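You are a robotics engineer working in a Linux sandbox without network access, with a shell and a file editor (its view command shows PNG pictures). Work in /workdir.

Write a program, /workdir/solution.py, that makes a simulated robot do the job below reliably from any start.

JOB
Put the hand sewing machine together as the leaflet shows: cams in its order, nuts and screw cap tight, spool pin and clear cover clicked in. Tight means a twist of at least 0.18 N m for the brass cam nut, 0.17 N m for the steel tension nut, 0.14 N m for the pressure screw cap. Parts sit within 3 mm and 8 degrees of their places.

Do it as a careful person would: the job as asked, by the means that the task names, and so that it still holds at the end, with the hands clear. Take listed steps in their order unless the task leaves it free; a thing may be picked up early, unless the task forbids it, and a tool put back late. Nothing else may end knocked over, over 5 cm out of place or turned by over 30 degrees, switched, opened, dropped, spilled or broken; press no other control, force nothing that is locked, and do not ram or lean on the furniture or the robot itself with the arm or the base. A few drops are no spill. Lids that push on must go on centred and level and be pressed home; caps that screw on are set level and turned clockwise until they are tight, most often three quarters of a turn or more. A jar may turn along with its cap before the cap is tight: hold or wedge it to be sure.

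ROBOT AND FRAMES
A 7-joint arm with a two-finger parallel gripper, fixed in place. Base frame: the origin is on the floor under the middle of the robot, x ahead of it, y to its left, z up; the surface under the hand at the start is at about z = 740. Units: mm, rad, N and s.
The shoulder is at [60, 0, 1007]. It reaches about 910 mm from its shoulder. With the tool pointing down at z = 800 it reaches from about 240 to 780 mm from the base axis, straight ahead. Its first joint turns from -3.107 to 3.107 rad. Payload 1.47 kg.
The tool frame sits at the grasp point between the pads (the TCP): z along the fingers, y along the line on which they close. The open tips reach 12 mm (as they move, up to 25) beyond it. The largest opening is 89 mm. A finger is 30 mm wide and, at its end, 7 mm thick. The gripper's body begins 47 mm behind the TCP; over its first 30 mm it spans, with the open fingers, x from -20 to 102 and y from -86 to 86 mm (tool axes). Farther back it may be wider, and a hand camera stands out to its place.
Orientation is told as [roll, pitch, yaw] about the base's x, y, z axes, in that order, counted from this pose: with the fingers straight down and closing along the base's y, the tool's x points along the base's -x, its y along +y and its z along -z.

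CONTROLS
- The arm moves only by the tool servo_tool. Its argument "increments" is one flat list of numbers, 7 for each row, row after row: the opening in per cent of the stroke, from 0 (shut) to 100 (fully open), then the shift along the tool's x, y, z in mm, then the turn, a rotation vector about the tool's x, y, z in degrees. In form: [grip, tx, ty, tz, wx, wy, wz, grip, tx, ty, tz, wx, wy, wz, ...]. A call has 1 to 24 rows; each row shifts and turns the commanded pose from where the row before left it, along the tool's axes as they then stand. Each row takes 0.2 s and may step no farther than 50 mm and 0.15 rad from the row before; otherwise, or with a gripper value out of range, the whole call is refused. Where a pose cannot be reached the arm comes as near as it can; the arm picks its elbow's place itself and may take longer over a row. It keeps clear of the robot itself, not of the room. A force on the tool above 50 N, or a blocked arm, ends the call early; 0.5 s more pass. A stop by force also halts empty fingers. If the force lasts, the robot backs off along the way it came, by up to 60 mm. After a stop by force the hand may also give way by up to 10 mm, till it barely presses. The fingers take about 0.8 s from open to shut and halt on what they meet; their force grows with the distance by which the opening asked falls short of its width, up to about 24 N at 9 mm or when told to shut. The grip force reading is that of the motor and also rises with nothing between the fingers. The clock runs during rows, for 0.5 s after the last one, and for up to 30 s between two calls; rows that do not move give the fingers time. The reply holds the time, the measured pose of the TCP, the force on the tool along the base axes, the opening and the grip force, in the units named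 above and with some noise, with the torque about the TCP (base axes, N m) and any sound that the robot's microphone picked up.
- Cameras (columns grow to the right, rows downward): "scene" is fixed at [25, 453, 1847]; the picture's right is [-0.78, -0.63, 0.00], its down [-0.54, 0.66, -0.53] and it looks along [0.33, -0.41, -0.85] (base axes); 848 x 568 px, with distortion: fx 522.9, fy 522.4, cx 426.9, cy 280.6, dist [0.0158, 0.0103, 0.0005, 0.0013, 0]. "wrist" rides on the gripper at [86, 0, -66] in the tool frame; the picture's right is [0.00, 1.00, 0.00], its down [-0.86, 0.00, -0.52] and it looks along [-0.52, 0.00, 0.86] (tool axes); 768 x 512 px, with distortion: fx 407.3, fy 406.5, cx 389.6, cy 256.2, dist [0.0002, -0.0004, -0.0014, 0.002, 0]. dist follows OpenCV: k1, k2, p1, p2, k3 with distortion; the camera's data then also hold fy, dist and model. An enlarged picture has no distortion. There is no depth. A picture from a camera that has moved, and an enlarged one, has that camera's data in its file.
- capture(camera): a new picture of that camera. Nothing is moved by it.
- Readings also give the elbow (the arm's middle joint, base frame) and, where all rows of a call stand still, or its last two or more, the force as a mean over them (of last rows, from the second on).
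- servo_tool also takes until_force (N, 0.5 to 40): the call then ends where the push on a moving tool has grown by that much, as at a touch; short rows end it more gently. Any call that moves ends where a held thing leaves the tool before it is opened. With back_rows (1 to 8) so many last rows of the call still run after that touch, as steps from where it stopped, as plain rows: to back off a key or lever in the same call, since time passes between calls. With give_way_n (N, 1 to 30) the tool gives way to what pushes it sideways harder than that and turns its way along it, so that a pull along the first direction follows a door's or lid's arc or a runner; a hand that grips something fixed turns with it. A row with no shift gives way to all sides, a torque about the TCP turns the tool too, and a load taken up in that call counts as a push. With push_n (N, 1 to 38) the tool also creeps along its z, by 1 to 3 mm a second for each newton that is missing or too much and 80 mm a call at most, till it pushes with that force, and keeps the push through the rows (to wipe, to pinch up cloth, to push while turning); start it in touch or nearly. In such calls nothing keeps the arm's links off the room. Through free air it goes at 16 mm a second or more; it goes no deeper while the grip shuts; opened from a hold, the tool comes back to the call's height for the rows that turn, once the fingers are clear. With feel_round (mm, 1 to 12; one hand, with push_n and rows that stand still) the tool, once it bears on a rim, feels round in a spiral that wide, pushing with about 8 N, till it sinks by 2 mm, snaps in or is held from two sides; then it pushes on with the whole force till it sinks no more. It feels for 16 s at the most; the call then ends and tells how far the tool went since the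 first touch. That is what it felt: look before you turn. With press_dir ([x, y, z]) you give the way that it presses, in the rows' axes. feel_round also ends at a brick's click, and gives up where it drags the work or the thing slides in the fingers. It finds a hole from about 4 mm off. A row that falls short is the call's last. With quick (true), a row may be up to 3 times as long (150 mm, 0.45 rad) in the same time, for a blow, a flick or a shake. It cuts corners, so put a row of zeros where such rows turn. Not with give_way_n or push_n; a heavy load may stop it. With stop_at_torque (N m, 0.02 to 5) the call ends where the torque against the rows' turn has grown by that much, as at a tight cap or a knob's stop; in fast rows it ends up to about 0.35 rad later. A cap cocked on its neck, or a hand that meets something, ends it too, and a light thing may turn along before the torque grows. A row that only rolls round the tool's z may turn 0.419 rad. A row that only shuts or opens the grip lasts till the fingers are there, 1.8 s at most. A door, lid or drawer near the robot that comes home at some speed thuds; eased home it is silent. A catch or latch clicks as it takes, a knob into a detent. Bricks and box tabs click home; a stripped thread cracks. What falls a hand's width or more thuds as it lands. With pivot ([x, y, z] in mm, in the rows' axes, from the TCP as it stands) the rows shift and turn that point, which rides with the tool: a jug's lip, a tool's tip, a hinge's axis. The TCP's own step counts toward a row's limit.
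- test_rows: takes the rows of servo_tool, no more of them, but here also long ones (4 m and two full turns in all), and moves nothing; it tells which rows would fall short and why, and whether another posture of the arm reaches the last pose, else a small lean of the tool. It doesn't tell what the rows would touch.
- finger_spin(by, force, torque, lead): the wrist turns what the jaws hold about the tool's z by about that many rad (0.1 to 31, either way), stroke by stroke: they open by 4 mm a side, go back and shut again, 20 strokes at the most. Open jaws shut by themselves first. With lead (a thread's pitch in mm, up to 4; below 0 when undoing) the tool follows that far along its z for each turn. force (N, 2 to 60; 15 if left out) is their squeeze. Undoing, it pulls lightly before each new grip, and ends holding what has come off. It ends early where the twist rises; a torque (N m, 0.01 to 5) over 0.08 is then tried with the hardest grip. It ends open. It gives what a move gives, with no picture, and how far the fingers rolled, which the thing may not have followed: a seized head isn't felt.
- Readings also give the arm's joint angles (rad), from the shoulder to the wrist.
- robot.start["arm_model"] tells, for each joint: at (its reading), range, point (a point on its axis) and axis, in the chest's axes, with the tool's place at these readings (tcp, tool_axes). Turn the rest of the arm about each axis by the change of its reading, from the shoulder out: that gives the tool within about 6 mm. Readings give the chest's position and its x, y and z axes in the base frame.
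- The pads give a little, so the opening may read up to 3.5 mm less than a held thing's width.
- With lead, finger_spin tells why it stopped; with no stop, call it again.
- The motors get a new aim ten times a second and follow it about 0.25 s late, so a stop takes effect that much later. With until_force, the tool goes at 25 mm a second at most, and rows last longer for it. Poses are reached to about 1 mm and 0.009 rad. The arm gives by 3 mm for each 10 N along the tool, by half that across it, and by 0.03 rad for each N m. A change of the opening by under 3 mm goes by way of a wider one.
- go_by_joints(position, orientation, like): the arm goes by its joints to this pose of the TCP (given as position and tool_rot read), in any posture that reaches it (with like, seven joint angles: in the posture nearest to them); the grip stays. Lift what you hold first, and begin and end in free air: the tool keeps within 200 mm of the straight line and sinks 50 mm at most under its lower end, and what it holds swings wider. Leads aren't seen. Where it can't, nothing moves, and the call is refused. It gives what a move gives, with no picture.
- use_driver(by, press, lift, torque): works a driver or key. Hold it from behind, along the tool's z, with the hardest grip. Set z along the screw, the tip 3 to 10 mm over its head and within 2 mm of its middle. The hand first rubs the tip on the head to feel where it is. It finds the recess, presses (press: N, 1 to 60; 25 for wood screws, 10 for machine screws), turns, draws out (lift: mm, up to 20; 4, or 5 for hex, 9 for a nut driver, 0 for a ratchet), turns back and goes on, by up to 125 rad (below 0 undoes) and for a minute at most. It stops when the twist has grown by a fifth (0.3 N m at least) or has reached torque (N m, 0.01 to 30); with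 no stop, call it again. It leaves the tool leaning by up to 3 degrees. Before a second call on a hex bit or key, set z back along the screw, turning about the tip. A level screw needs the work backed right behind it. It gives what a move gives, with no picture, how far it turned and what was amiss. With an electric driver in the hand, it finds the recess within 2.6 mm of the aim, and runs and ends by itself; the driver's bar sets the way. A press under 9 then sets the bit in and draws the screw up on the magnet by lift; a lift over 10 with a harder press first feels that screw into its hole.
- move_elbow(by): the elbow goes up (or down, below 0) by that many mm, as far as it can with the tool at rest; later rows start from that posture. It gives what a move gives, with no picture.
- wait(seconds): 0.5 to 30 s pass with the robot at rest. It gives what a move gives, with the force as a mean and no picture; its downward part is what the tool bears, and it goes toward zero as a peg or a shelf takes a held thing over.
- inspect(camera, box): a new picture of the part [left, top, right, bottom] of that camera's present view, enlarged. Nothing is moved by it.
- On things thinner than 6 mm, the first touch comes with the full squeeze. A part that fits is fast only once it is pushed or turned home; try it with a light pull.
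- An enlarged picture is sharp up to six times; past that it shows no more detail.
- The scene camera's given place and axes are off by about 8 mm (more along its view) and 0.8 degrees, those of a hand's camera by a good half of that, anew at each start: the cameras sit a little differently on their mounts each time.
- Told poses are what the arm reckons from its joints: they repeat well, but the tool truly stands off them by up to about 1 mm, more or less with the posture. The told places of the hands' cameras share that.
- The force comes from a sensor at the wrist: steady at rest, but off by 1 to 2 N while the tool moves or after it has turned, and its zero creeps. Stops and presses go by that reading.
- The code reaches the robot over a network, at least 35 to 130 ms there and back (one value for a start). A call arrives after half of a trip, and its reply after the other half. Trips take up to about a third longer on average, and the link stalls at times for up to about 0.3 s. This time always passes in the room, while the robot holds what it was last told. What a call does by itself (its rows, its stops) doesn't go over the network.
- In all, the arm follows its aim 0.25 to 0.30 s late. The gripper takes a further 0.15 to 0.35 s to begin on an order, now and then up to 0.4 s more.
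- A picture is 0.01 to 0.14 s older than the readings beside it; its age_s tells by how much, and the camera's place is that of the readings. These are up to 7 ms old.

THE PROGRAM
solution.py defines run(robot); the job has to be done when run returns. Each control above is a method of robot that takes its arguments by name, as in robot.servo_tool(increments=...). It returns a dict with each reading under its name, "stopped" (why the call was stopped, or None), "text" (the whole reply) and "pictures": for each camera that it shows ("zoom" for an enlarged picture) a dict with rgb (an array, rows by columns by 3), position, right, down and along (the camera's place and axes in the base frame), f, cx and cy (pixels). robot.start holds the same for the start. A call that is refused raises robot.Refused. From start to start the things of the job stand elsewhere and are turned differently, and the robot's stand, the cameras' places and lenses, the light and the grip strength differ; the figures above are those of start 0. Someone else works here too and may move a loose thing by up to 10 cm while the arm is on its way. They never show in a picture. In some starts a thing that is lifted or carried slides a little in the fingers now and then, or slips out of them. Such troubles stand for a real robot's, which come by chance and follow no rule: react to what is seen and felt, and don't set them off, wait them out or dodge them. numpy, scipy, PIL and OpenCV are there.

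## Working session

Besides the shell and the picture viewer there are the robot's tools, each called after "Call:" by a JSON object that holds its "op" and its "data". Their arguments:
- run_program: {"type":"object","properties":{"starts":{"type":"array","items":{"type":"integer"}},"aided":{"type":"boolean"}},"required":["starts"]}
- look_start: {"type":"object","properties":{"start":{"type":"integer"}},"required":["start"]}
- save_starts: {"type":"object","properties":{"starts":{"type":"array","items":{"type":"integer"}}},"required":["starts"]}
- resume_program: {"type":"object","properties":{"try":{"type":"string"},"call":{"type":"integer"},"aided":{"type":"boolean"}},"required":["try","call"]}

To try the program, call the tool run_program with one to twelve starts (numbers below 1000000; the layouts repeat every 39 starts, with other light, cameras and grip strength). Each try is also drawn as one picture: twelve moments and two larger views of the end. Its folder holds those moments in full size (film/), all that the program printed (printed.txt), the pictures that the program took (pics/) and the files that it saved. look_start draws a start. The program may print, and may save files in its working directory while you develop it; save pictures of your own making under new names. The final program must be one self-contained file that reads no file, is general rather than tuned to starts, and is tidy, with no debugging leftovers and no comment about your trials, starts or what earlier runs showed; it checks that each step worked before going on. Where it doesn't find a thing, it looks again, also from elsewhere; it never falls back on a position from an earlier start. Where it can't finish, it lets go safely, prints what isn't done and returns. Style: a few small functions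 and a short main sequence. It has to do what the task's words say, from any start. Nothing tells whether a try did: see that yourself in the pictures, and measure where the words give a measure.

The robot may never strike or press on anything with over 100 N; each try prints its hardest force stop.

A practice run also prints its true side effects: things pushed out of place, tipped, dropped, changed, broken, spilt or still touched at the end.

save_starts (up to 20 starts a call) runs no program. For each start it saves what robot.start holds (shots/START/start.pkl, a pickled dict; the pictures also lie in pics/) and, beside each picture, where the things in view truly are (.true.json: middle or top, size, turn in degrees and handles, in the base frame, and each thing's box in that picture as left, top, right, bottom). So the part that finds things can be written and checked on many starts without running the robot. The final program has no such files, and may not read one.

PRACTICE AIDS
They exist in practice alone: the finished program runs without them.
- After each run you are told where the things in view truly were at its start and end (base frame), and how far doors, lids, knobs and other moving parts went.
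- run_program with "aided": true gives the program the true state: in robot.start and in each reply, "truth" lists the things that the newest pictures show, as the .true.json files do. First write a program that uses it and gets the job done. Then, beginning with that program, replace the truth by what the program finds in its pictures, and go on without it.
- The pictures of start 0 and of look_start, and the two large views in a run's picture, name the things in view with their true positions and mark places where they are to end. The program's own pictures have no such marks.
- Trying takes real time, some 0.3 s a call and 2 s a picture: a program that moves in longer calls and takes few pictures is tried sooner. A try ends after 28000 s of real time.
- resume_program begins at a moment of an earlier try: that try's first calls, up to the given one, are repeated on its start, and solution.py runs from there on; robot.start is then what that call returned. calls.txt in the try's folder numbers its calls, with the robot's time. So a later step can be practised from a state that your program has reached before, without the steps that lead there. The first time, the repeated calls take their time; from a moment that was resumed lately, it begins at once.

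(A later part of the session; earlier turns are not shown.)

Call:
{"op": "run_program", "data": {"starts": [0,1,5,7], "aided": true}}

```text
start 0: the program ran to its end; ended at 747 s after 473 calls; force stops 0; side effects: none; picture: runs/018_start0/film.png
truly, at the start (base frame, mm): bobbin case middle [272.0, 218.0, 747.0], turned 106.0 degrees; orange bobbin middle [288.0, 344.0, 746.0], turned 146.0 degrees; bobbin cover plate middle [519.0, 198.0, 758.0], turned -90.0 degrees; blue stitch cam middle [455.0, 282.0, 753.0], turned -90.0 degrees; yellow stitch cam middle [401.0, 386.0, 744.0], turned 176.0 degrees; red stitch cam middle [274.0, 57.0, 744.0], turned 40.0 degrees; white stitch cam middle [668.0, 129.0, 744.0], turned -24.0 degrees; green stitch cam middle [391.0, 282.0, 753.0], turned -90.0 degrees; tension disc middle [327.0, -398.0, 758.0], turned -90.0 degrees; tension disc middle [391.0, -398.0, 758.0], turned -90.0 degrees; spring cup middle [401.0, 228.0, 757.0], turned -7.0 degrees; red spool felt middle [455.0, -398.0, 758.0], turned -90.0 degrees; teal thread spool middle [273.0, -446.0, 768.0], turned 131.0 degrees; wooden crank handle middle [327.0, -482.0, 761.0], turned 91.0 degrees; brass cam nut middle [624.0, -260.0, 747.0], turned 11.0 degrees; clear cam cover middle [455.0, -482.0, 779.0], turned -90.0 degrees
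truly, at the end (base frame, mm): bobbin cover plate middle [481.0, 66.0, 803.0], turned 0.0 degrees; blue stitch cam middle [485.0, -187.0, 969.0], turned -180.0 degrees; yellow stitch cam middle [485.0, -187.0, 977.0], turned 89.0 degrees; red stitch cam middle [485.0, -187.0, 985.0], turned 0.0 degrees; white stitch cam middle [485.0, -187.0, 993.0], turned -90.0 degrees; green stitch cam middle [485.0, -187.0, 1001.0], turned 180.0 degrees; tension disc middle [327.0, -398.0, 758.0], turned -90.0 degrees; tension disc middle [391.0, -398.0, 758.0], turned -90.0 degrees; spring cup middle [401.0, 228.0, 757.0], turned -7.0 degrees; red spool felt middle [455.0, -398.0, 758.0], turned -90.0 degrees; teal thread spool middle [273.0, -446.0, 768.0], turned 131.0 degrees; wooden crank handle middle [327.0, -482.0, 761.0], turned 91.0 degrees; brass cam nut middle [485.0, -187.0, 1011.0], turned -23.0 degrees; clear cam cover middle [455.0, -482.0, 779.0], turned -90.0 degrees; steel tension nut middle [535.0, -575.0, 747.0], turned -6.0 degrees; pressure screw cap middle [485.0, 378.0, 752.0], turned -171.0 degrees
the cover plate is not where it was seen
the clear cover is not where it was seen
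the clear cover is not where it was seen
the clear cover is not where it was seen
the clear cover is not where it was seen

start 1: the program ran to its end; ended at 388 s after 237 calls; force stops 0; side effects: sm bobbin is still touched; picture: runs/018_start1/film.png
truly, at the start (base frame, mm): bobbin case middle [172.0, 377.0, 747.0], turned 180.0 degrees; orange bobbin middle [492.0, 627.0, 746.0], turned -22.0 degrees; bobbin cover plate middle [262.0, 613.0, 758.0], turned -45.0 degrees; blue stitch cam middle [43.0, 645.0, 744.0], turned 147.0 degrees; yellow stitch cam middle [144.0, 604.0, 753.0], turned 94.0 degrees; red stitch cam middle [106.0, 536.0, 753.0], turned 118.0 degrees; white stitch cam middle [111.0, 709.0, 744.0], turned 35.0 degrees; green stitch cam middle [219.0, 566.0, 753.0], turned 125.0 degrees; tension disc middle [548.0, 56.0, 758.0], turned -45.0 degrees; tension disc middle [593.0, 101.0, 758.0], turned -45.0 degrees; spring cup middle [329.0, 268.0, 748.0], turned 143.0 degrees; red spool felt middle [639.0, 146.0, 758.0], turned -45.0 degrees; teal thread spool middle [759.0, 199.0, 777.0], turned 37.0 degrees; wooden crank handle middle [607.0, -4.0, 761.0], turned 135.0 degrees; brass cam nut middle [433.0, 128.0, 747.0], turned -177.0 degrees; clear cam cover middle [698.0, 87.0, 779.0], turned -45.0 degrees
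truly, at the end (base frame, mm): bobbin case middle [328.0, 493.0, 786.0], turned -120.0 degrees; orange bobbin middle [96.0, 181.0, 750.0], turned -152.0 degrees; bobbin cover plate middle [262.0, 613.0, 758.0], turned -45.0 degrees; blue stitch cam middle [43.0, 645.0, 744.0], turned 147.0 degrees; yellow stitch cam middle [144.0, 604.0, 753.0], turned 94.0 degrees; red stitch cam middle [106.0, 536.0, 753.0], turned 118.0 degrees; white stitch cam middle [111.0, 709.0, 744.0], turned 35.0 degrees; green stitch cam middle [219.0, 566.0, 753.0], turned 125.0 degrees; tension disc middle [548.0, 56.0, 758.0], turned -45.0 degrees; tension disc middle [593.0, 101.0, 758.0], turned -45.0 degrees; spring cup middle [329.0, 268.0, 748.0], turned 143.0 degrees; red spool felt middle [639.0, 146.0, 758.0], turned -45.0 degrees; teal thread spool middle [759.0, 199.0, 777.0], turned 37.0 degrees; wooden crank handle middle [607.0, -4.0, 761.0], turned 135.0 degrees; brass cam nut middle [433.0, 128.0, 747.0], turned -177.0 degrees; clear cam cover middle [698.0, 87.0, 779.0], turned -45.0 degrees
the arm did not get there
the bobbin is not in the fingers
the bobbin is not where it was seen
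the bobbin is not in the fingers

start 5: the program ran to its end; ended at 514 s after 328 calls; force stops 0; side effects: none; picture: runs/018_start5/film.png
truly, at the start (base frame, mm): bobbin case middle [264.0, 395.0, 747.0], turned 27.0 degrees; orange bobbin middle [276.0, 323.0, 746.0], turned 17.0 degrees; bobbin cover plate middle [526.0, 362.0, 758.0], turned -78.0 degrees; blue stitch cam middle [382.0, 343.0, 753.0], turned 53.0 degrees; yellow stitch cam middle [387.0, 434.0, 753.0], turned -174.0 degrees; red stitch cam middle [310.0, 499.0, 744.0], turned -170.0 degrees; white stitch cam middle [627.0, 214.0, 744.0], turned -14.0 degrees; green stitch cam middle [281.0, 262.0, 744.0], turned -111.0 degrees; tension disc middle [327.0, -248.0, 758.0], turned -90.0 degrees; tension disc middle [391.0, -248.0, 758.0], turned -90.0 degrees; spring cup middle [447.0, 350.0, 757.0], turned 107.0 degrees; red spool felt middle [455.0, -248.0, 758.0], turned -90.0 degrees; teal thread spool middle [539.0, -307.0, 777.0], turned 173.0 degrees; wooden crank handle middle [327.0, -332.0, 761.0], turned 90.0 degrees; brass cam nut middle [303.0, 67.0, 747.0], turned 148.0 degrees; clear cam cover middle [455.0, -332.0, 779.0], turned -90.0 degrees
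truly, at the end (base frame, mm): bobbin cover plate middle [481.0, 208.0, 806.0], turned 0.0 degrees; blue stitch cam middle [485.0, -37.0, 969.0], turned 0.0 degrees; yellow stitch cam middle [485.0, -37.0, 977.0], turned 90.0 degrees; red stitch cam middle [485.0, -37.0, 985.0], turned 90.0 degrees; white stitch cam middle [485.0, -37.0, 993.0], turned 0.0 degrees; green stitch cam middle [486.0, -38.0, 1006.0], turned -146.0 degrees; tension disc middle [327.0, -248.0, 758.0], turned -90.0 degrees; tension disc middle [391.0, -248.0, 758.0], turned -90.0 degrees; spring cup middle [447.0, 350.0, 757.0], turned 107.0 degrees; red spool felt middle [455.0, -248.0, 758.0], turned -90.0 degrees; teal thread spool middle [539.0, -307.0, 777.0], turned 173.0 degrees; wooden crank handle middle [327.0, -332.0, 761.0], turned 90.0 degrees; brass cam nut middle [303.0, 67.0, 747.0], turned 148.0 degrees; clear cam cover middle [455.0, -332.0, 779.0], turned -90.0 degrees; steel tension nut middle [598.0, -265.0, 755.0], turned -73.0 degrees; pressure screw cap middle [385.0, 534.0, 752.0], turned -62.0 degrees
the green cam is not in the fingers
the green cam was not found
the green cam was not found
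the green cam was not found

start 7: the program ran to its end; ended at 926 s after 592 calls; force stops 0; side effects: none; picture: runs/018_start7/film.png
truly, at the start (base frame, mm): bobbin case middle [612.0, 130.0, 747.0], turned -122.0 degrees; orange bobbin middle [304.0, 347.0, 746.0], turned -137.0 degrees; bobbin cover plate middle [469.0, 198.0, 758.0], turned -90.0 degrees; blue stitch cam middle [370.0, 301.0, 753.0], turned 69.0 degrees; yellow stitch cam middle [533.0, 282.0, 753.0], turned -90.0 degrees; red stitch cam middle [418.0, 372.0, 744.0], turned -76.0 degrees; white stitch cam middle [385.0, 207.0, 753.0], turned 52.0 degrees; green stitch cam middle [292.0, 218.0, 753.0], turned -13.0 degrees; tension disc middle [277.0, -398.0, 758.0], turned -90.0 degrees; tension disc middle [341.0, -398.0, 758.0], turned -90.0 degrees; spring cup middle [241.0, -72.0, 748.0], turned 38.0 degrees; red spool felt middle [405.0, -398.0, 758.0], turned -90.0 degrees; teal thread spool middle [469.0, -482.0, 777.0], turned -90.0 degrees; wooden crank handle middle [277.0, -482.0, 761.0], turned 90.0 degrees; brass cam nut middle [487.0, -424.0, 755.0], turned 80.0 degrees; clear cam cover middle [489.0, -594.0, 770.0], turned 95.0 degrees
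truly, at the end (base frame, mm): bobbin cover plate middle [431.0, 57.0, 806.0], turned 0.0 degrees; blue stitch cam middle [435.0, -187.0, 969.0], turned -90.0 degrees; yellow stitch cam middle [435.0, -187.0, 977.0], turned -90.0 degrees; red stitch cam middle [435.0, -187.0, 985.0], turned 180.0 degrees; white stitch cam middle [435.0, -187.0, 993.0], turned 0.0 degrees; green stitch cam middle [435.0, -187.0, 1001.0], turned -90.0 degrees; spring cup middle [435.0, -58.0, 983.0], turned 89.0 degrees; wooden crank handle middle [377.0, -288.0, 879.0], turned 0.0 degrees; brass cam nut middle [435.0, -187.0, 1011.0], turned 107.0 degrees; clear cam cover middle [435.0, -187.0, 996.0], turned 115.0 degrees; steel tension nut middle [435.0, -58.0, 997.0], turned -154.0 degrees; pressure screw cap middle [435.0, 2.0, 977.0], turned -169.0 degrees; hand sewing machine middle [435.0, -100.0, 878.0], turned -90.0 degrees; tension board middle [405.0, -440.0, 751.0], turned -90.0 degrees
the thread spool is not where it was seen
```

```bash
cd /workdir && wc -l src/*.py && cat src/a_base.py src/b_machine.py
```

```text
  356 src/a_base.py
   90 src/b_machine.py
   41 src/c_table.py
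  132 src/d_parts.py
  135 src/e_bench.py
   70 src/f_plan.py
   80 src/g_skills.py
  152 src/h_job.py
 1056 total
"""Puts the hand sewing machine together as its leaflet shows, guided by the wrist camera and by touch."""
from collections import namedtuple
from functools import cached_property
from itertools import product

import cv2
import numpy as np
from scipy.optimize import least_squares, linear_sum_assignment
from scipy.signal import fftconvolve
from scipy.spatial.transform import Rotation

TABLE = 740.0                       # height of the table top; the calibration refines it
TRAVEL = 1120.0                     # at this height the hand and its load pass over everything
SHOULDER = np.array([60.0, 0.0, 1007.0])
UPPER_ARM, FOREARM = 297.7, 351.2
SHORTEST, LONGEST = 150.0, 630.0    # the wrist joint works between these distances from the shoulder
LENS = np.array([86.0, 0.0, -66.0])  # the wrist camera's place in the tool frame
UP = np.array([0.0, 0.0, 1.0])
STROKE = 88.8


class Failed(Exception):
    """A step did not work."""


# ---------------------------------------------------------------- geometry

def turn(angle):
    return Rotation.from_euler('z', angle).as_matrix()


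def attitude(heading, lean=0.0):
    """Tool axes: the camera side faces `heading`, and the hand's body tips that way by `lean`."""
    return Rotation.from_euler('ZY', [heading, lean]).as_matrix() @ np.diag([1.0, -1.0, -1.0])


def azimuth(point):
    return np.arctan2(point[1] - SHOULDER[1], point[0] - SHOULDER[0])


def wrap(angle, period=2 * np.pi):
    return (angle + period / 2) % period - period / 2


def unit(vector):
    return vector / (np.linalg.norm(vector, axis=-1, keepdims=True) + 1e-12)


def grid(xs, ys, z):
    x, y = np.meshgrid(xs, ys)
    return np.stack([x, y, np.full(x.shape, float(z))], -1)


class Frame(namedtuple('Frame', 'origin axes')):
    """A right-handed frame within the base frame."""

    def out(self, *point):
        return self.origin + np.asarray(point if len(point) == 3 else point[0], float) @ self.axes.T

    def into(self, point):
        return (np.asarray(point, float) - self.origin) @ self.axes

    def chain(self, inner):
        return Frame(self.out(inner.origin), self.axes @ inner.axes)

    def nudged(self, shift, spin):
        return self.chain(Frame(shift, Rotation.from_rotvec(spin).as_matrix()))

    @property
    def yaw(self):
        return np.arctan2(self.axes[1, 0], self.axes[0, 0])


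class Block(namedtuple('Block', 'frame half_x half_y height rounding', defaults=[0.0])):
    """An obstacle: an upright box or, with rounding, a cylinder that stands at the origin of its frame."""

    def distance(self, points):
        """How far the points lie outside; below zero inside."""
        q = self.frame.into(points)
        x, y, z = np.abs(q[..., 0]) - self.half_x, np.abs(q[..., 1]) - self.half_y, q[..., 2] - self.height
        flat = np.hypot(np.maximum(x, 0), np.maximum(y, 0)) + np.minimum(np.maximum(x, y), 0) - self.rounding
        return np.hypot(np.maximum(flat, 0), np.maximum(z, 0)) + np.minimum(np.maximum(flat, z), 0)

    def corners(self):
        half = np.array([self.half_x + self.rounding, self.half_y + self.rounding, self.height])
        return self.frame.out(half * list(product((-1, 1), (-1, 1), (0, 1))))


def box(frame, x0, x1, y0, y1, height):
    return Block(Frame(frame.out((x0 + x1) / 2, (y0 + y1) / 2, 0), frame.axes), (x1 - x0) / 2, (y1 - y0) / 2, height)


def skeleton(point, heading, lean):
    """The wrist joint and the raised elbow for a tool pose, and the joint angles that roughly give them."""
    along = attitude(heading, lean)[:, 2]
    flange = np.asarray(point, float) - 246.8 * along
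    side = azimuth(flange)
    outward = turn(side)[:, 0]
    wrist = flange - 76 * unit(outward - (outward @ along) * along)
    span = np.linalg.norm(wrist - SHOULDER)
    rise, bend = np.arccos(np.clip([(UPPER_ARM ** 2 + span ** 2 - FOREARM ** 2) / (2 * UPPER_ARM * span),
                                    (span ** 2 - UPPER_ARM ** 2 - FOREARM ** 2) / (2 * UPPER_ARM * FOREARM)], -1, 1))
    tilt = np.arctan2((wrist - SHOULDER) @ outward, wrist[2] - SHOULDER[2]) - rise
    elbow = SHOULDER + UPPER_ARM * (np.sin(tilt) * outward + np.cos(tilt) * UP)
    pitch = np.pi + lean * np.cos(heading - side) - tilt - bend - 0.22
    return wrist, elbow, [side, tilt - 0.18, 0.0, bend + 0.4, 0.0, pitch, side - heading]


def within_reach(point, heading, lean):
    """The point, drawn in towards the robot as far as the arm needs."""
    point = np.array(point, float)
    for _ in range(60):
        if np.linalg.norm(skeleton(point, heading, lean)[0] - SHOULDER) > LONGEST:
            point[:2] -= 6 * unit(point[:2] - SHOULDER[:2])
    return point


def column(point, heading, lean):
    """The poses that lead from a point up to travelling height."""
    levels = [*np.arange(point[2] + 40, TRAVEL, 40), max(TRAVEL, point[2])]
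    return [(within_reach([*point[:2], z], heading, lean), heading, lean) for z in levels]


def bearing(axes, near):
    """Heading and lean of tool axes; the heading within half a turn of `near`."""
    return near + wrap(np.arctan2(axes[0, 1], -axes[1, 1]) - near), np.arctan2(-axes[2, 0], -axes[2, 2])


# ---------------------------------------------------------------- pictures
# An outline is an array of edge elements, each a pair of near points.

class View:
    """One picture, the tool's frame when it was taken, and the camera's frame, which follows from its mount."""

    def __init__(self, picture, tool, mount):
        self.rgb, self.tool, self.eye = np.asarray(picture['rgb']), tool, tool.chain(mount)
        self.colours = self.rgb.astype(np.float32)
        self.focal = np.array([picture['f'], picture.get('fy', picture['f'])])
        self.centre = np.array([picture['cx'], picture['cy']])
        self.dist = np.array(picture.get('dist', np.zeros(5)), float)

    def pixel(self, points):
        q = self.eye.into(points)
        x, y = np.moveaxis(np.clip(q[..., :2] / np.maximum(q[..., 2:], 1), -3, 3), -1, 0)
        k1, k2, p1, p2, _ = self.dist
        r = x * x + y * y
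        gain = 1 + k1 * r + k2 * r * r + 2 * p1 * y + 2 * p2 * x
        return np.stack([x * gain + p2 * r, y * gain + p1 * r], -1) * self.focal + self.centre

    def rays(self, pixels):
        lens = np.array([[self.focal[0], 0, self.centre[0]], [0, self.focal[1], self.centre[1]], [0, 0, 1]])
        flat = cv2.undistortPoints(np.asarray(pixels, float).reshape(-1, 1, 2), lens, self.dist)[:, 0]
        return np.c_[flat, np.ones(len(flat))] @ self.eye.axes.T

    def sample(self, points):
        """Colours at a two-dimensional array of points; NaN outside the picture."""
        where = self.pixel(points).astype(np.float32)
        return cv2.remap(self.colours, where[..., 0], where[..., 1], cv2.INTER_LINEAR,
                         borderMode=cv2.BORDER_CONSTANT, borderValue=(np.nan,) * 3)

    def hide(self, corners):
        """Blank out what the convex body with these corners covers."""
        corners = np.asarray(corners)[self.eye.into(corners)[:, 2] > 10]
        if len(corners) > 2:
            cv2.fillConvexPoly(self.colours, cv2.convexHull(self.pixel(corners).astype(np.int32)), (np.nan,) * 3)

    def trace(self, edges, reach):
        """The picture's edge within `reach` mm across each edge element.

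        Returns the pixels found, the normals, and weights that turn pixels into mm (0 where no edge shows)."""
        ends = self.pixel(edges)
        normals = unit((ends[:, 1] - ends[:, 0]) @ [[0, 1], [-1, 0]])
        scale = self.focal[0] / self.eye.into(edges[:, 0])[:, 2].mean()
        steps = np.arange(-int(reach * scale) - 3, int(reach * scale) + 3.1, 0.5)
        where = (ends[:, :1] + normals[:, None] * steps[:, None]).astype(np.float32)
        profile = cv2.remap(self.soft, where[..., 0], where[..., 1], cv2.INTER_CUBIC, borderMode=cv2.BORDER_REPLICATE)
        slope = np.linalg.norm(profile[:, 2:] - profile[:, :-2], axis=2)
        crest = (slope[:, 1:-1] >= slope[:, 2:]) & (slope[:, 1:-1] >= slope[:, :-2])
        liking = np.sqrt(slope[:, 1:-1]) * np.exp(-0.5 * (steps[2:-2] / (reach * scale)) ** 2) * crest
        best = liking.argmax(1)
        before, at, after = (slope[np.arange(len(best)), best + k] for k in range(3))
        shift = steps[best + 2] + np.clip(0.25 * (before - after) / np.minimum(before - 2 * at + after, -1e-6), -1, 1)
        shown = (at > self.grain) & (liking.max(1) > 0) & self.holds(ends[:, 0])
        return ends[:, 0] + normals * shift[:, None], normals, shown / scale

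    def holds(self, pixels, margin=4):
        return ((pixels > margin) & (pixels < np.array(self.rgb.shape[1::-1]) - margin)).all(-1)

    @cached_property
    def soft(self):
        return cv2.GaussianBlur(np.sqrt(self.rgb.astype(np.float32)) * 16, (0, 0), 1.2)

    @cached_property
    def grain(self):
        """The slope that an edge must have to stand out from the picture's noise."""
        return 1.0 + 3 * np.median(np.linalg.norm(np.diff(self.soft[::8], axis=1), axis=2))


def misfit(view, edges, traced):
    """How far, in mm, the edge elements lie from the traced edges."""
    pixels, normals, weights = traced
    return ((view.pixel(edges[:, 0]) - pixels) * normals).sum(1) * weights


def line(start, end, count=10):
    points = np.linspace(start, end, count)
    return np.stack([points, points + 0.1 * unit(points[-1] - points[0])], 1)


def rim(radius, z, lobes=0, middle=0.0, span=2 * np.pi):
    count = int(span * (4 + radius / 2 + lobes / 3))
    angle = middle + span * ((np.arange(count)[:, None] + [0.5, 0.51]) / count - 0.5)
    radius = radius + (1.35 * np.cos(lobes * angle) if lobes else 0)
    return np.stack([radius * np.cos(angle), radius * np.sin(angle), np.full(angle.shape, z)], -1)


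def oblong(half_x, half_y, z):
    corners = np.array([[half_x, half_y, z], [-half_x, half_y, z], [-half_x, -half_y, z], [half_x, -half_y, z]])
    return np.concatenate([line(0.9 * a + 0.1 * b, 0.1 * a + 0.9 * b, 12) for a, b in zip(corners, np.roll(corners, 1, 0))])


def flanks(radius, low, high, eye):
    """The two side lines of an upright cylinder as seen from `eye`."""
    spread = np.arccos(radius / max(np.hypot(eye[0], eye[1]), radius))
    sides = [turn(np.arctan2(eye[1], eye[0]) + sign * spread) @ [radius, 0, 0] for sign in (-1, 1)]
    return np.concatenate([line(side + low * UP, side + high * UP, int(6 + (high - low) / 4)) for side in sides])


# ---------------------------------------------------------------- the arm

class Arm:
    """Keeps track of the commanded pose (point, heading, lean) and turns goals into servo rows."""

    def __init__(self, robot):
        self.robot, self.opening, self.heard = robot, STROKE, ''
        self.take(robot.start)
        self.resync()
        camera = robot.start['pictures']['wrist']
        axes = Rotation.from_matrix(np.transpose([camera['right'], camera['down'], camera['along']])).as_matrix()
        self.mount = Frame(self.tool.into(camera['position']), self.tool.axes.T @ axes)

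    def take(self, reply):
        self.reply = reply
        axes = Rotation.from_euler('xyz', reply['tool_rot']).as_matrix() @ np.diag([-1.0, 1.0, -1.0])
        self.tool = Frame(np.array(reply['position'], float), axes)
        self.width = reply['gripper_width']
        self.heard += ''.join(row for row in reply['text'].splitlines() if row.startswith('heard'))
        return reply

    def resync(self):
        self.point, self.axes = self.tool
        self.heading, self.lean = bearing(self.axes, azimuth(self.point) - self.reply['joint angles'][6])

    def servo(self, rows, **options):
        """Rows of shift and turn at the present opening; True if the robot ended them early."""
        grip = float(np.clip(self.opening / STROKE * 100, 0, 100))
        for first in range(0, len(rows), 24):
            numbers = [float(v) for row in rows[first:first + 24] for v in (grip, *row)]
            if self.take(self.robot.servo_tool(increments=numbers, **options))['stopped']:
                return True
        return False

    def follow(self, poses, step=45.0, **options):
        """Go through (point, heading, lean) poses in straight lines; True if the last was reached."""
        rows, last, at, axes = [], np.r_[self.point, self.heading, self.lean], self.point, self.axes
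        for pose in (np.r_[tuple(p)] for p in poses):
            change = pose - last
            count = max(1, int(np.ceil(max(np.linalg.norm(change[:3]) / step, np.linalg.norm(change[3:]) / 0.135))))
            for between in np.linspace(last, pose, count + 1)[1:]:
                turned = attitude(*between[3:])
                spin = Rotation.from_matrix(axes.T @ turned).as_rotvec(degrees=True)
                rows.append([*(between[:3] - at) @ axes, *spin])
                at, axes = between[:3], turned
            last = pose
        stopped = self.servo(rows, **options)
        on_line = stopped and "row's line" in self.reply['stopped']
        if on_line:
            way = unit(at - self.point)
            at = self.point + way * ((self.tool.origin - self.point) @ way)
        if on_line or not (stopped or 'out of reach' in self.reply['text']):
            self.point, self.axes, self.heading, self.lean = at, axes, last[3], last[4]
            return not stopped
        self.resync()
        return False

    def move(self, point, heading=None, lean=None, **options):
        heading = self.heading if heading is None else heading
        return self.follow([(point, heading, self.lean if lean is None else lean)], **options)

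    def swing(self, point, heading, lean):
        """Go by the joints to a pose in free air, ending with the elbow up."""
        angles = Rotation.from_matrix(attitude(heading, lean) @ np.diag([-1.0, 1.0, -1.0])).as_euler('xyz')
        like = [float(v) for v in skeleton(point, heading, lean)[2]]
        try:
            self.take(self.robot.go_by_joints(position=[float(v) for v in point], orientation=angles.tolist(), like=like))
        except self.robot.Refused:
            return self.move(point, heading, lean)
        self.point, self.axes, self.heading, self.lean = np.array(point, float), attitude(heading, lean), heading, lean

    def rise(self):
        self.follow(column(self.point, self.heading, self.lean))

    def travel(self, point, heading, lean):
        """Up, across and down to a pose."""
        poses = [*column(point, heading, lean)[::-1], (within_reach(point, heading, lean), heading, lean)]
        self.rise()
        self.swing(*poses[0])
        if not self.follow(poses[1:]):
            raise Failed('the arm did not get there')

    def steer(self, point, heading, lean):
        """A short move that makes up for what the arm falls short of its aim."""
        self.move(point, heading, lean, step=20)
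        for _ in range(2):
            if 0.6 < np.linalg.norm((point - self.tool.origin)[:2]) < 4:
                self.move(self.point + point - self.tool.origin)

    def sink(self, depth, force=6):
        """Go straight down until something is touched; True if nothing was."""
        return self.move(self.point - depth * UP, step=4, until_force=force)

    def press(self, force, **options):
        """Push straight down with a steady force."""
        self.servo([np.zeros(6)] * 3, push_n=force, press_dir=(-UP @ self.axes).tolist(), **options)
        self.resync()

    def grip(self, opening):
        self.opening = opening
        self.servo([np.zeros(6)])

    def roll(self, heading, step, **options):
        """Turn the upright hand about its own axis; True if it got all the way."""
        count = max(1, int(np.ceil(abs(heading - self.heading) / step)))
        if self.servo([[0, 0, 0, 0, 0, np.degrees(self.heading - heading) / count]] * count, **options):
            self.resync()
            return False
        self.axes, self.heading = self.axes @ turn(self.heading - heading), heading
        return True

    def look(self):
        return View(self.robot.capture(camera='wrist')['pictures']['wrist'], self.tool, self.mount)

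    def look_at(self, point, size):
        """An enlarged picture of what lies within `size` mm of a point."""
        wide = View(self.robot.start['pictures']['wrist'], self.tool, self.mount)
        whole = np.array(wide.rgb.shape[1::-1])
        half = whole * np.clip(size * wide.focal[0] / np.linalg.norm(point - wide.eye.origin) / whole[1], 1 / 12, 0.45)
        middle = np.clip(wide.pixel(point), half, whole - half)
        reply = self.robot.inspect(camera='wrist', box=[int(v) for v in (*(middle - half), *(middle + half))])
        return View(reply['pictures']['zoom'], self.tool, self.mount)

    def look_from(self, eye, heading, lean):
        """A picture with the camera at `eye`, or as near to it as the arm reaches."""
        self.swing(within_reach(eye - attitude(heading, lean) @ LENS, heading, lean), heading, lean)
        self.take(self.robot.wait(seconds=0.5))
        return self.look()


# ---------------------------------------------------------------- the machine
# Its frame: origin on the table under the middle of the bed, x towards the hand wheel, y to the back.

BED = 60.5
PITCH = 13.177
MARKS = grid((np.arange(24) - 11.5) * PITCH, [-66.03, 66.03], BED).reshape(-1, 3)  # the gold diamonds on the bed
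STUD, TENSION, PIN_HOLE, SHAFT = -68.4, -8.4, 53.6, 120.6
WELL = (-132.4, -4.0)
TIGHT = 0.22                        # N m, more than any nut needs
FINGERS = np.concatenate([line(np.multiply(a, [1, side, 1]), np.multiply(b, [1, side, 1])) for side in (-1, 1) for a, b in (
    ([14.3, 47.7, 11], [14.3, 50.2, 11]), ([9, 44.45, 10.5], [-8, 44.45, 10.5]), ([14.5, 52.5, 7], [14.5, 52.65, -5]))])


def goldness(colours):
    return np.nan_to_num(np.minimum(colours[..., 0], colours[..., 1]) - colours[..., 2])


def peaks(score, floor, spacing):
    """Rows and columns of the local maxima above `floor`, best first."""
    tops = (score >= cv2.dilate(score, np.ones((spacing, spacing), np.uint8))) & (score > floor)
    rows, columns = np.nonzero(tops)
    order = np.argsort(-score[rows, columns])
    return rows[order], columns[order]


def find_marks(view):
    """The machine's frame as one picture shows it, and how many of the diamonds agree."""
    points = grid(np.arange(0, 860), np.arange(-500, 760), TABLE + BED)
    colours = view.sample(points)
    gold = cv2.GaussianBlur(goldness(colours), (0, 0), 1.8)
    xx, yy, xy = (cv2.Sobel(gold, -1, *order) / 4 for order in ((2, 0), (0, 2), (1, 1)))
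    blobs = points[peaks(-(xx + yy) / 2 - np.hypot((xx - yy) / 2, xy), 0.5, 7)][:400, :2]
    grey = np.nan_to_num(colours.mean(-1), nan=255).astype(np.uint8)
    dark = cv2.medianBlur(grey[::2, ::2], 25).T < 0.7 * np.median(view.rgb)
    best = (0, 0.0, np.zeros(2))
    for yaw in np.radians(np.arange(0, 180)):
        votes = (blobs[:, None] - (MARKS @ turn(yaw).T)[:, :2]).reshape(-1, 2)
        count = np.histogram2d(*votes.T, dark.shape, [[0, 860], [-500, 760]])[0]
        count = cv2.blur(count, (3, 3)) * dark
        if count.max() > best[0]:
            best = (count.max(), yaw, np.array(np.unravel_index(count.argmax(), count.shape)) * 2 + [1, -499])
    _, yaw, middle = best
    yaw += np.pi * (np.sin(azimuth(middle) - yaw) < 0)
    frames = [Frame(np.r_[middle, TABLE] + turn(yaw) @ [k * PITCH, 0, 0], turn(yaw)) for k in range(-4, 5)]
    counts = [len(measure_marks(view, frame)[0]) for frame in frames]
    return frames[int(np.argmax(counts))], max(counts)


def measure_marks(view, machine):
    """Those diamonds that show near their expected places, and their exact pixels."""
    patch = grid(np.linspace(-PITCH / 2, PITCH / 2, 27), np.linspace(-5, 5, 21), 0)
    marks, pixels = [], []
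    for mark in MARKS:
        middle = mark
        for _ in range(3):
            gold = goldness(view.sample(machine.out(middle + patch)))
            gold -= (gold[:, :4].mean(1) + gold[:, -4:].mean(1))[:, None] / 2
            weight = np.maximum(gold - gold.max() / 3, 0)[..., None] + 1e-9
            middle = middle + (weight * patch).sum((0, 1)) / weight.sum()
        spread = np.sqrt((weight * patch ** 2).sum((0, 1)) / weight.sum())[:2]
        if gold.max() > 14 and np.linalg.norm(middle - mark) < 3.5 and 0.6 < spread.min() < spread.max() < 2.2:
            marks.append(mark)
            pixels.append(view.pixel(machine.out(middle)))
    return np.array(marks).reshape(-1, 3), np.array(pixels).reshape(-1, 2)


def calibrate(views, mount, machine):
    """The camera's true mount and the machine's exact frame, fitted to the open fingers and the diamonds."""
    def unpack(x):
        fitted = mount.nudged(x[:3], x[3:6])
        for view in views:
            view.eye = view.tool.chain(fitted)
        return fitted, Frame(x[6:9], turn(x[9]))

    def misses(x):
        frame = unpack(x)[1]
        errors = [(view.pixel(frame.out(marks)) - pixels).ravel() / 0.5 for view, marks, pixels in seen]
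        errors += [misfit(view, view.tool.out(FINGERS), found) / 0.2 for view, found in zip(views, traced)]
        return np.r_[np.arcsinh(np.concatenate(errors)), x[:3] / 2, x[3:6] / 0.004, (x[8] - TABLE) * 3]

    x = np.r_[np.zeros(6), machine.origin, machine.yaw]
    seen = [(view, *measure_marks(view, find_marks(view)[0])) for view in views[:3]]
    for reach in (0, 4, 2, 1):
        traced = [view.trace(view.tool.out(FINGERS), reach) for view in views if reach]
        x = least_squares(misses, x, x_scale='jac', ftol=1e-4).x
        fitted, machine = unpack(x)
        seen = [(view, *measure_marks(view, machine)) for view in views]
    return fitted, machine, np.median(np.abs(misses(x)))
```

```bash
cd /workdir && cat src/c_table.py src/d_parts.py
```

```text
# ---------------------------------------------------------------- the table and its trays

BENCH = (-488, 620, -229, 330)      # the table top in the machine's frame
TRAY = (90.0, 164.0)                # half a tray's width and length
TRAY_FLOOR, TRAY_RIM = 9.0, 14.5
MACHINE = [(-186, 186, -101, 101, BED), (-93, -44, -25, 25, 225), (-44, 156, -35, 35, 224), (158, 180, -63, 63, 252),
           (180, 200, -68, 16, 205), (200, 250, -63, -53, 146)]
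POSTS = [(STUD, 4, 237), (TENSION, 3, 262), (SHAFT, 7, 277)]
HAND = [list(product((-16, 16), (43 * side, wide * side), span)) for side in (-1, 1)
        for wide, span in ((54, (-10, 13)), (68, (-35, -8)))] + [list(product((-25, 22), (-60, 60), (-50, -47)))]


def mosaic(views, points):
    """The median colour that the views show at each point; NaN where none shows it."""
    layers = np.sort([view.sample(points) for view in views], 0)
    count = np.isfinite(layers).sum(0, keepdims=True)
    return (np.take_along_axis(layers, (count - 1) // 2, 0)[0] + np.take_along_axis(layers, count // 2, 0)[0]) / 2


def tint(colours):
    """Logarithms of red over green, blue over green, and green."""
    red, green, blue = np.moveaxis(np.log(np.asarray(colours) + 4.0), -1, 0)
    return np.stack([red - green, blue - green, green], -1)


def find_trays(views, machine, white):
    """The frames of the two wooden trays, one at each end of the machine."""
    trays = []
    for xs in (np.arange(-500, -150, 2), np.arange(150, 620, 2)):
        points = grid(xs, np.arange(-260, 200, 2), TRAY_RIM)
        colour = tint(mosaic(views, machine.out(points))) - white
        wood = np.nan_to_num(np.clip((colour[..., 0] - colour[..., 1] - 0.45) * 5, -1, 1))
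        patch, best = grid(np.arange(-130, 131, 2), np.arange(-200, 201, 2), 0), (-np.inf,)
        for yaw in np.radians(np.arange(-25, 26)):
            beyond = (np.abs(patch @ turn(yaw))[..., :2] - TRAY).max(-1)
            score = fftconvolve(wood, np.clip(-beyond, -1, 1) * (np.abs(beyond) < 10), 'same')
            best = max(best, (score.max(), yaw, score.argmax()))
        trays.append(Frame(machine.out(points.reshape(-1, 3)[best[2]] * [1, 1, 0]), machine.axes @ turn(best[1])))
    return trays


# ---------------------------------------------------------------- the parts
# A part's frame has its origin at the middle of its foot. `edges` begin with the face that shows best from above,
# `wall` is the radius and span of an upright side, `period` the turn after which the part looks the same (0 if round),
# `colour` its tint against the table at the radius `patch`, `grip` the lowest and highest level for the fingertips,
# and `perch` the height of the stand that it is laid out on.

Kind = namedtuple('Kind', 'name radius height edges wall period patch colour grip perch', defaults=[0.0])
QUARTER = np.pi / 2
FAINT = 0.06                        # the squared slope at which an edge counts half


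def rims(*circles):
    return np.concatenate([rim(radius, z) for radius, z in circles])


def cam(name, lobes, colour):
    edges = np.concatenate([rim(19.7, 8, lobes), oblong(5.27, 5.27, 8)])
    return Kind(name + ' cam', 21.0, 8, edges, None, QUARTER, 13, colour, (1.5, 4))


def barrel():
    """The edges of the crank handle, which lies along its x axis."""
    xs = np.linspace(-23, 23, 24)[:, None] + [0, 0.1]
    sides = [np.stack([xs, sign * (11.2 - 2.5 * np.abs(xs / 25) ** 2.8), 0 * xs + 11.5], -1) for sign in (-1, 1)]
    ends = [rim(8.7, x, span=np.pi)[..., ::-1] + [0, 0, 11.5] for x in (-25, 25)]
    return np.concatenate(sides + ends)


CAMS = [cam('blue', 12, (-0.34, 0.65, -0.86)), cam('green', 24, (-0.69, -0.38, -0.42)), cam('red', 16, (1.09, 0, -1.2)),
        cam('white', 8, (0.03, 0, 0.21)), cam('yellow', 4, (0.25, -1.12, -0.07))]
CASE = Kind('bobbin case', 16.8, 15, rims((16.8, 15), (12.7, 15)), (16.8, 1, 14), 0, 14.7, (0, 0.04, -0.8), (8.5, 10))
BOBBIN = Kind('bobbin', 10.35, 11, rims((10.35, 11), (3.2, 11)), None, 0, 7, (0.03, 0, -0.2), (5.5, 7))
PLATE = Kind('cover plate', 6.0, 18, np.concatenate([oblong(25.1, 25.1, 6), rim(6, 6)]), (6, 7, 17), QUARTER, 16,
             (0.03, 0.02, -0.1), (11, 12.5))
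BRASS_NUT = Kind('brass cam nut', 13.4, 13, rims((13.2, 13), (3.9, 13)), (13.4, 1, 12), 0, 9, (0.24, -1, -0.2), (3, 7.5))
COVER = Kind('clear cover', 27.0, 61, rims((27, 0), (23.3, 0), (27, 60)), (27, 2, 58), 0, 15, (0.16, -0.3, -0.4), (38, 46))
DISC = Kind('tension disc', 14.0, 4.5, rims((14, 2), (4.2, 4.5)), None, 0, 9, (0.03, 0, -0.2), (-2, 0.5), 7)
CUP = Kind('spring cup', 11.7, 16, rims((8, 16), (4.4, 16), (11.7, 11)), (11.7, 1, 9), 0, 8, (0.04, 0, -1.3), (3, 7))
CAP = Kind('screw cap', 12.3, 24, rims((12, 22), (10.5, 24)), (12.3, 8, 21), 0, 7, (0.07, -0.1, 0.17), (10, 16))
STEEL_NUT = Kind('steel tension nut', 12.0, 13, rims((11.7, 13), (3.9, 13)), (11.9, 1, 12), 0, 8, (0.03, 0, -0.1), (3, 7.5))
PIN = Kind('spool pin', 4.0, 80, oblong(13.5, 13.5, 15), (4, 20, 74), QUARTER, 10, (0.35, -0.41, -0.72), (30, 62))
FELT = Kind('spool felt', 16.7, 5, rims((16.7, 5), (4.5, 5)), None, 0, 11, (1.15, 0, -1.4), (-2, 1), 7)
SPOOL = Kind('thread spool', 15.0, 56, rims((15, 56), (4.6, 56)), (14, 4, 52), 0, 10, (0.03, 0, 0.2), (26, 44))
HANDLE = Kind('crank handle', 11.2, 23, barrel(), None, np.pi, 6, (0.45, -0.59, -0.74), (6.5, 8))
KINDS = [*CAMS, CASE, BOBBIN, PLATE, BRASS_NUT, COVER, DISC, DISC, CUP, CAP, STEEL_NUT, PIN, FELT, SPOOL, HANDLE]
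BARE_PIN = PIN._replace(edges=rim(4, 14.4, span=np.pi), wall=(4, 15, 60), period=0)


def bulk(kind, frame):
    """The obstacles that a part makes, with what it stands in."""
    if kind is HANDLE:
        return [Block(frame, 25, 11.2, 23)]
    foot = [Block(frame, *kind.edges[..., :2].max((0, 1)), kind.edges[0, 0, 2])] if kind is PLATE or kind is PIN else []
    return [Block(frame, 0, 0, kind.height, kind.radius), *foot]


def outline(kind, frame, eye):
    """The edges of a part at `frame`, as they show from `eye`."""
    return frame.out(np.concatenate([kind.edges, *([flanks(*kind.wall, frame.into(eye))] if kind.wall else [])]))


def edge_field(colours, blur):
    """Edge directions as complex numbers of twice their angle, of size 1 at most."""
    logs = cv2.GaussianBlur(np.log(colours + 8), (0, 0), blur)
    slope = (cv2.Sobel(logs, -1, 1, 0) + 1j * cv2.Sobel(logs, -1, 0, 1)) * np.hypot(blur, 0.8)
    field = np.nan_to_num((slope ** 2).sum(-1))
    return field / (np.abs(field) + FAINT)


def across(edges):
    """What the edge field reads on flat edge elements."""
    along = edges[..., 1, :] - edges[..., 0, :]
    return -np.exp(2j * np.arctan2(along[..., 1], along[..., 0]))


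def stamp(edges, values):
    """A filter kernel, a millimetre to the cell, that averages these values along an outline."""
    where = edges[:, 0, 1::-1]
    size = int(np.abs(where).max()) + 2
    kernel = np.zeros((2 * size + 1,) * 2, np.float32)
    for corner in product((0, 1), (0, 1)):
        cell = np.floor(where).astype(int) + corner
        np.add.at(kernel, tuple((cell + size).T), values * np.prod(1 - np.abs(where - cell), 1) / len(edges))
    return kernel


def discord(kind, colours, white):
    """How unlike a kind's own colour these colours are."""
    off = np.linalg.norm(np.nan_to_num(tint(colours) - white - kind.colour, nan=1.0) * [1, 1, 0.35], axis=-1)
    return 0.6 * off * (1 + off)


def likeness(kind, colours, white):
    """How well a kind's face and colour fit at each point of a top view, and its best turn there."""
    face = kind.edges[np.abs(kind.edges[:, 0, 2] - kind.edges[0, 0, 2]) < 10]
    field, best, turns = edge_field(colours, 0.6), np.full(colours.shape[:2], -1.0), np.zeros(colours.shape[:2])
    for yaw in np.arange(0, kind.period or 0.01, QUARTER / 18):
        edges = face @ turn(yaw).T
        score = sum(cv2.filter2D(part(field), -1, stamp(edges, part(across(edges))), borderType=cv2.BORDER_CONSTANT)
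                    for part in (np.real, np.imag))
        turns[score > best], best = yaw, np.maximum(best, score)
    return best - cv2.filter2D(discord(kind, colours, white), -1, stamp(rim(kind.patch, 0), 1.0)), turns


def locate(kind, view, expected, pivot, spread):
    """Fit a part to a close picture. It may be off `expected` by `spread`: three shifts and three turns of `pivot`.

    Returns its frame and the share of its edges that the picture bears out."""
    spread, inner = np.array(spread, float), Frame(pivot.into(expected.origin), pivot.axes.T @ expected.axes)
    steps = [size * np.arange(-(span // size), span // size + 1) for span, size in zip(spread, [1, 1, 1, 0.07, 0.07, 0.07])]
    shifts, best = np.array(list(product(*steps[:3]))), (-np.inf,)
    field = edge_field(view.colours, 0.35 * view.focal[0] / np.linalg.norm(expected.origin - view.eye.origin))

    def frame(x):
        return pivot.nudged(x[:3], x[3:]).chain(inner)

    for spin in product(*steps[3:]):
        edges = outline(kind, frame(np.r_[0, 0, 0, spin]), view.eye.origin)
        pixels = view.pixel(edges[:, 0] + (shifts @ pivot.axes.T)[:, None]).round().astype(int)
        seen = field[pixels[..., 1] % len(field), pixels[..., 0] % len(field[0])] * view.holds(pixels)
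        tries = np.c_[shifts, np.tile(spin, (len(shifts), 1))]
        score = (seen * across(view.pixel(edges)).conj()).real.mean(1) - 0.06 * np.linalg.norm(tries / (spread + 1e-6), axis=1)
        best = max(best, (score.max(), *tries[score.argmax()]))
    x, trust = np.array(best[1:]), np.maximum(spread / 8, [0.02, 0.02, 0.02, 1e-4, 1e-4, 1e-4])
    for reach in (1.2, 0.7, 0.5):
        edges = frame(x).into(outline(kind, frame(x), view.eye.origin))
        traced = view.trace(frame(x).out(edges), reach)
        x = least_squares(lambda x: np.r_[np.arcsinh(misfit(view, frame(x).out(edges), traced) / 0.15) / 2, x / trust],
                          x, x_scale=trust, ftol=1e-4).x
    return frame(x), np.mean((np.abs(misfit(view, frame(x).out(edges), traced)) < 0.3) & (traced[2] > 0))
```

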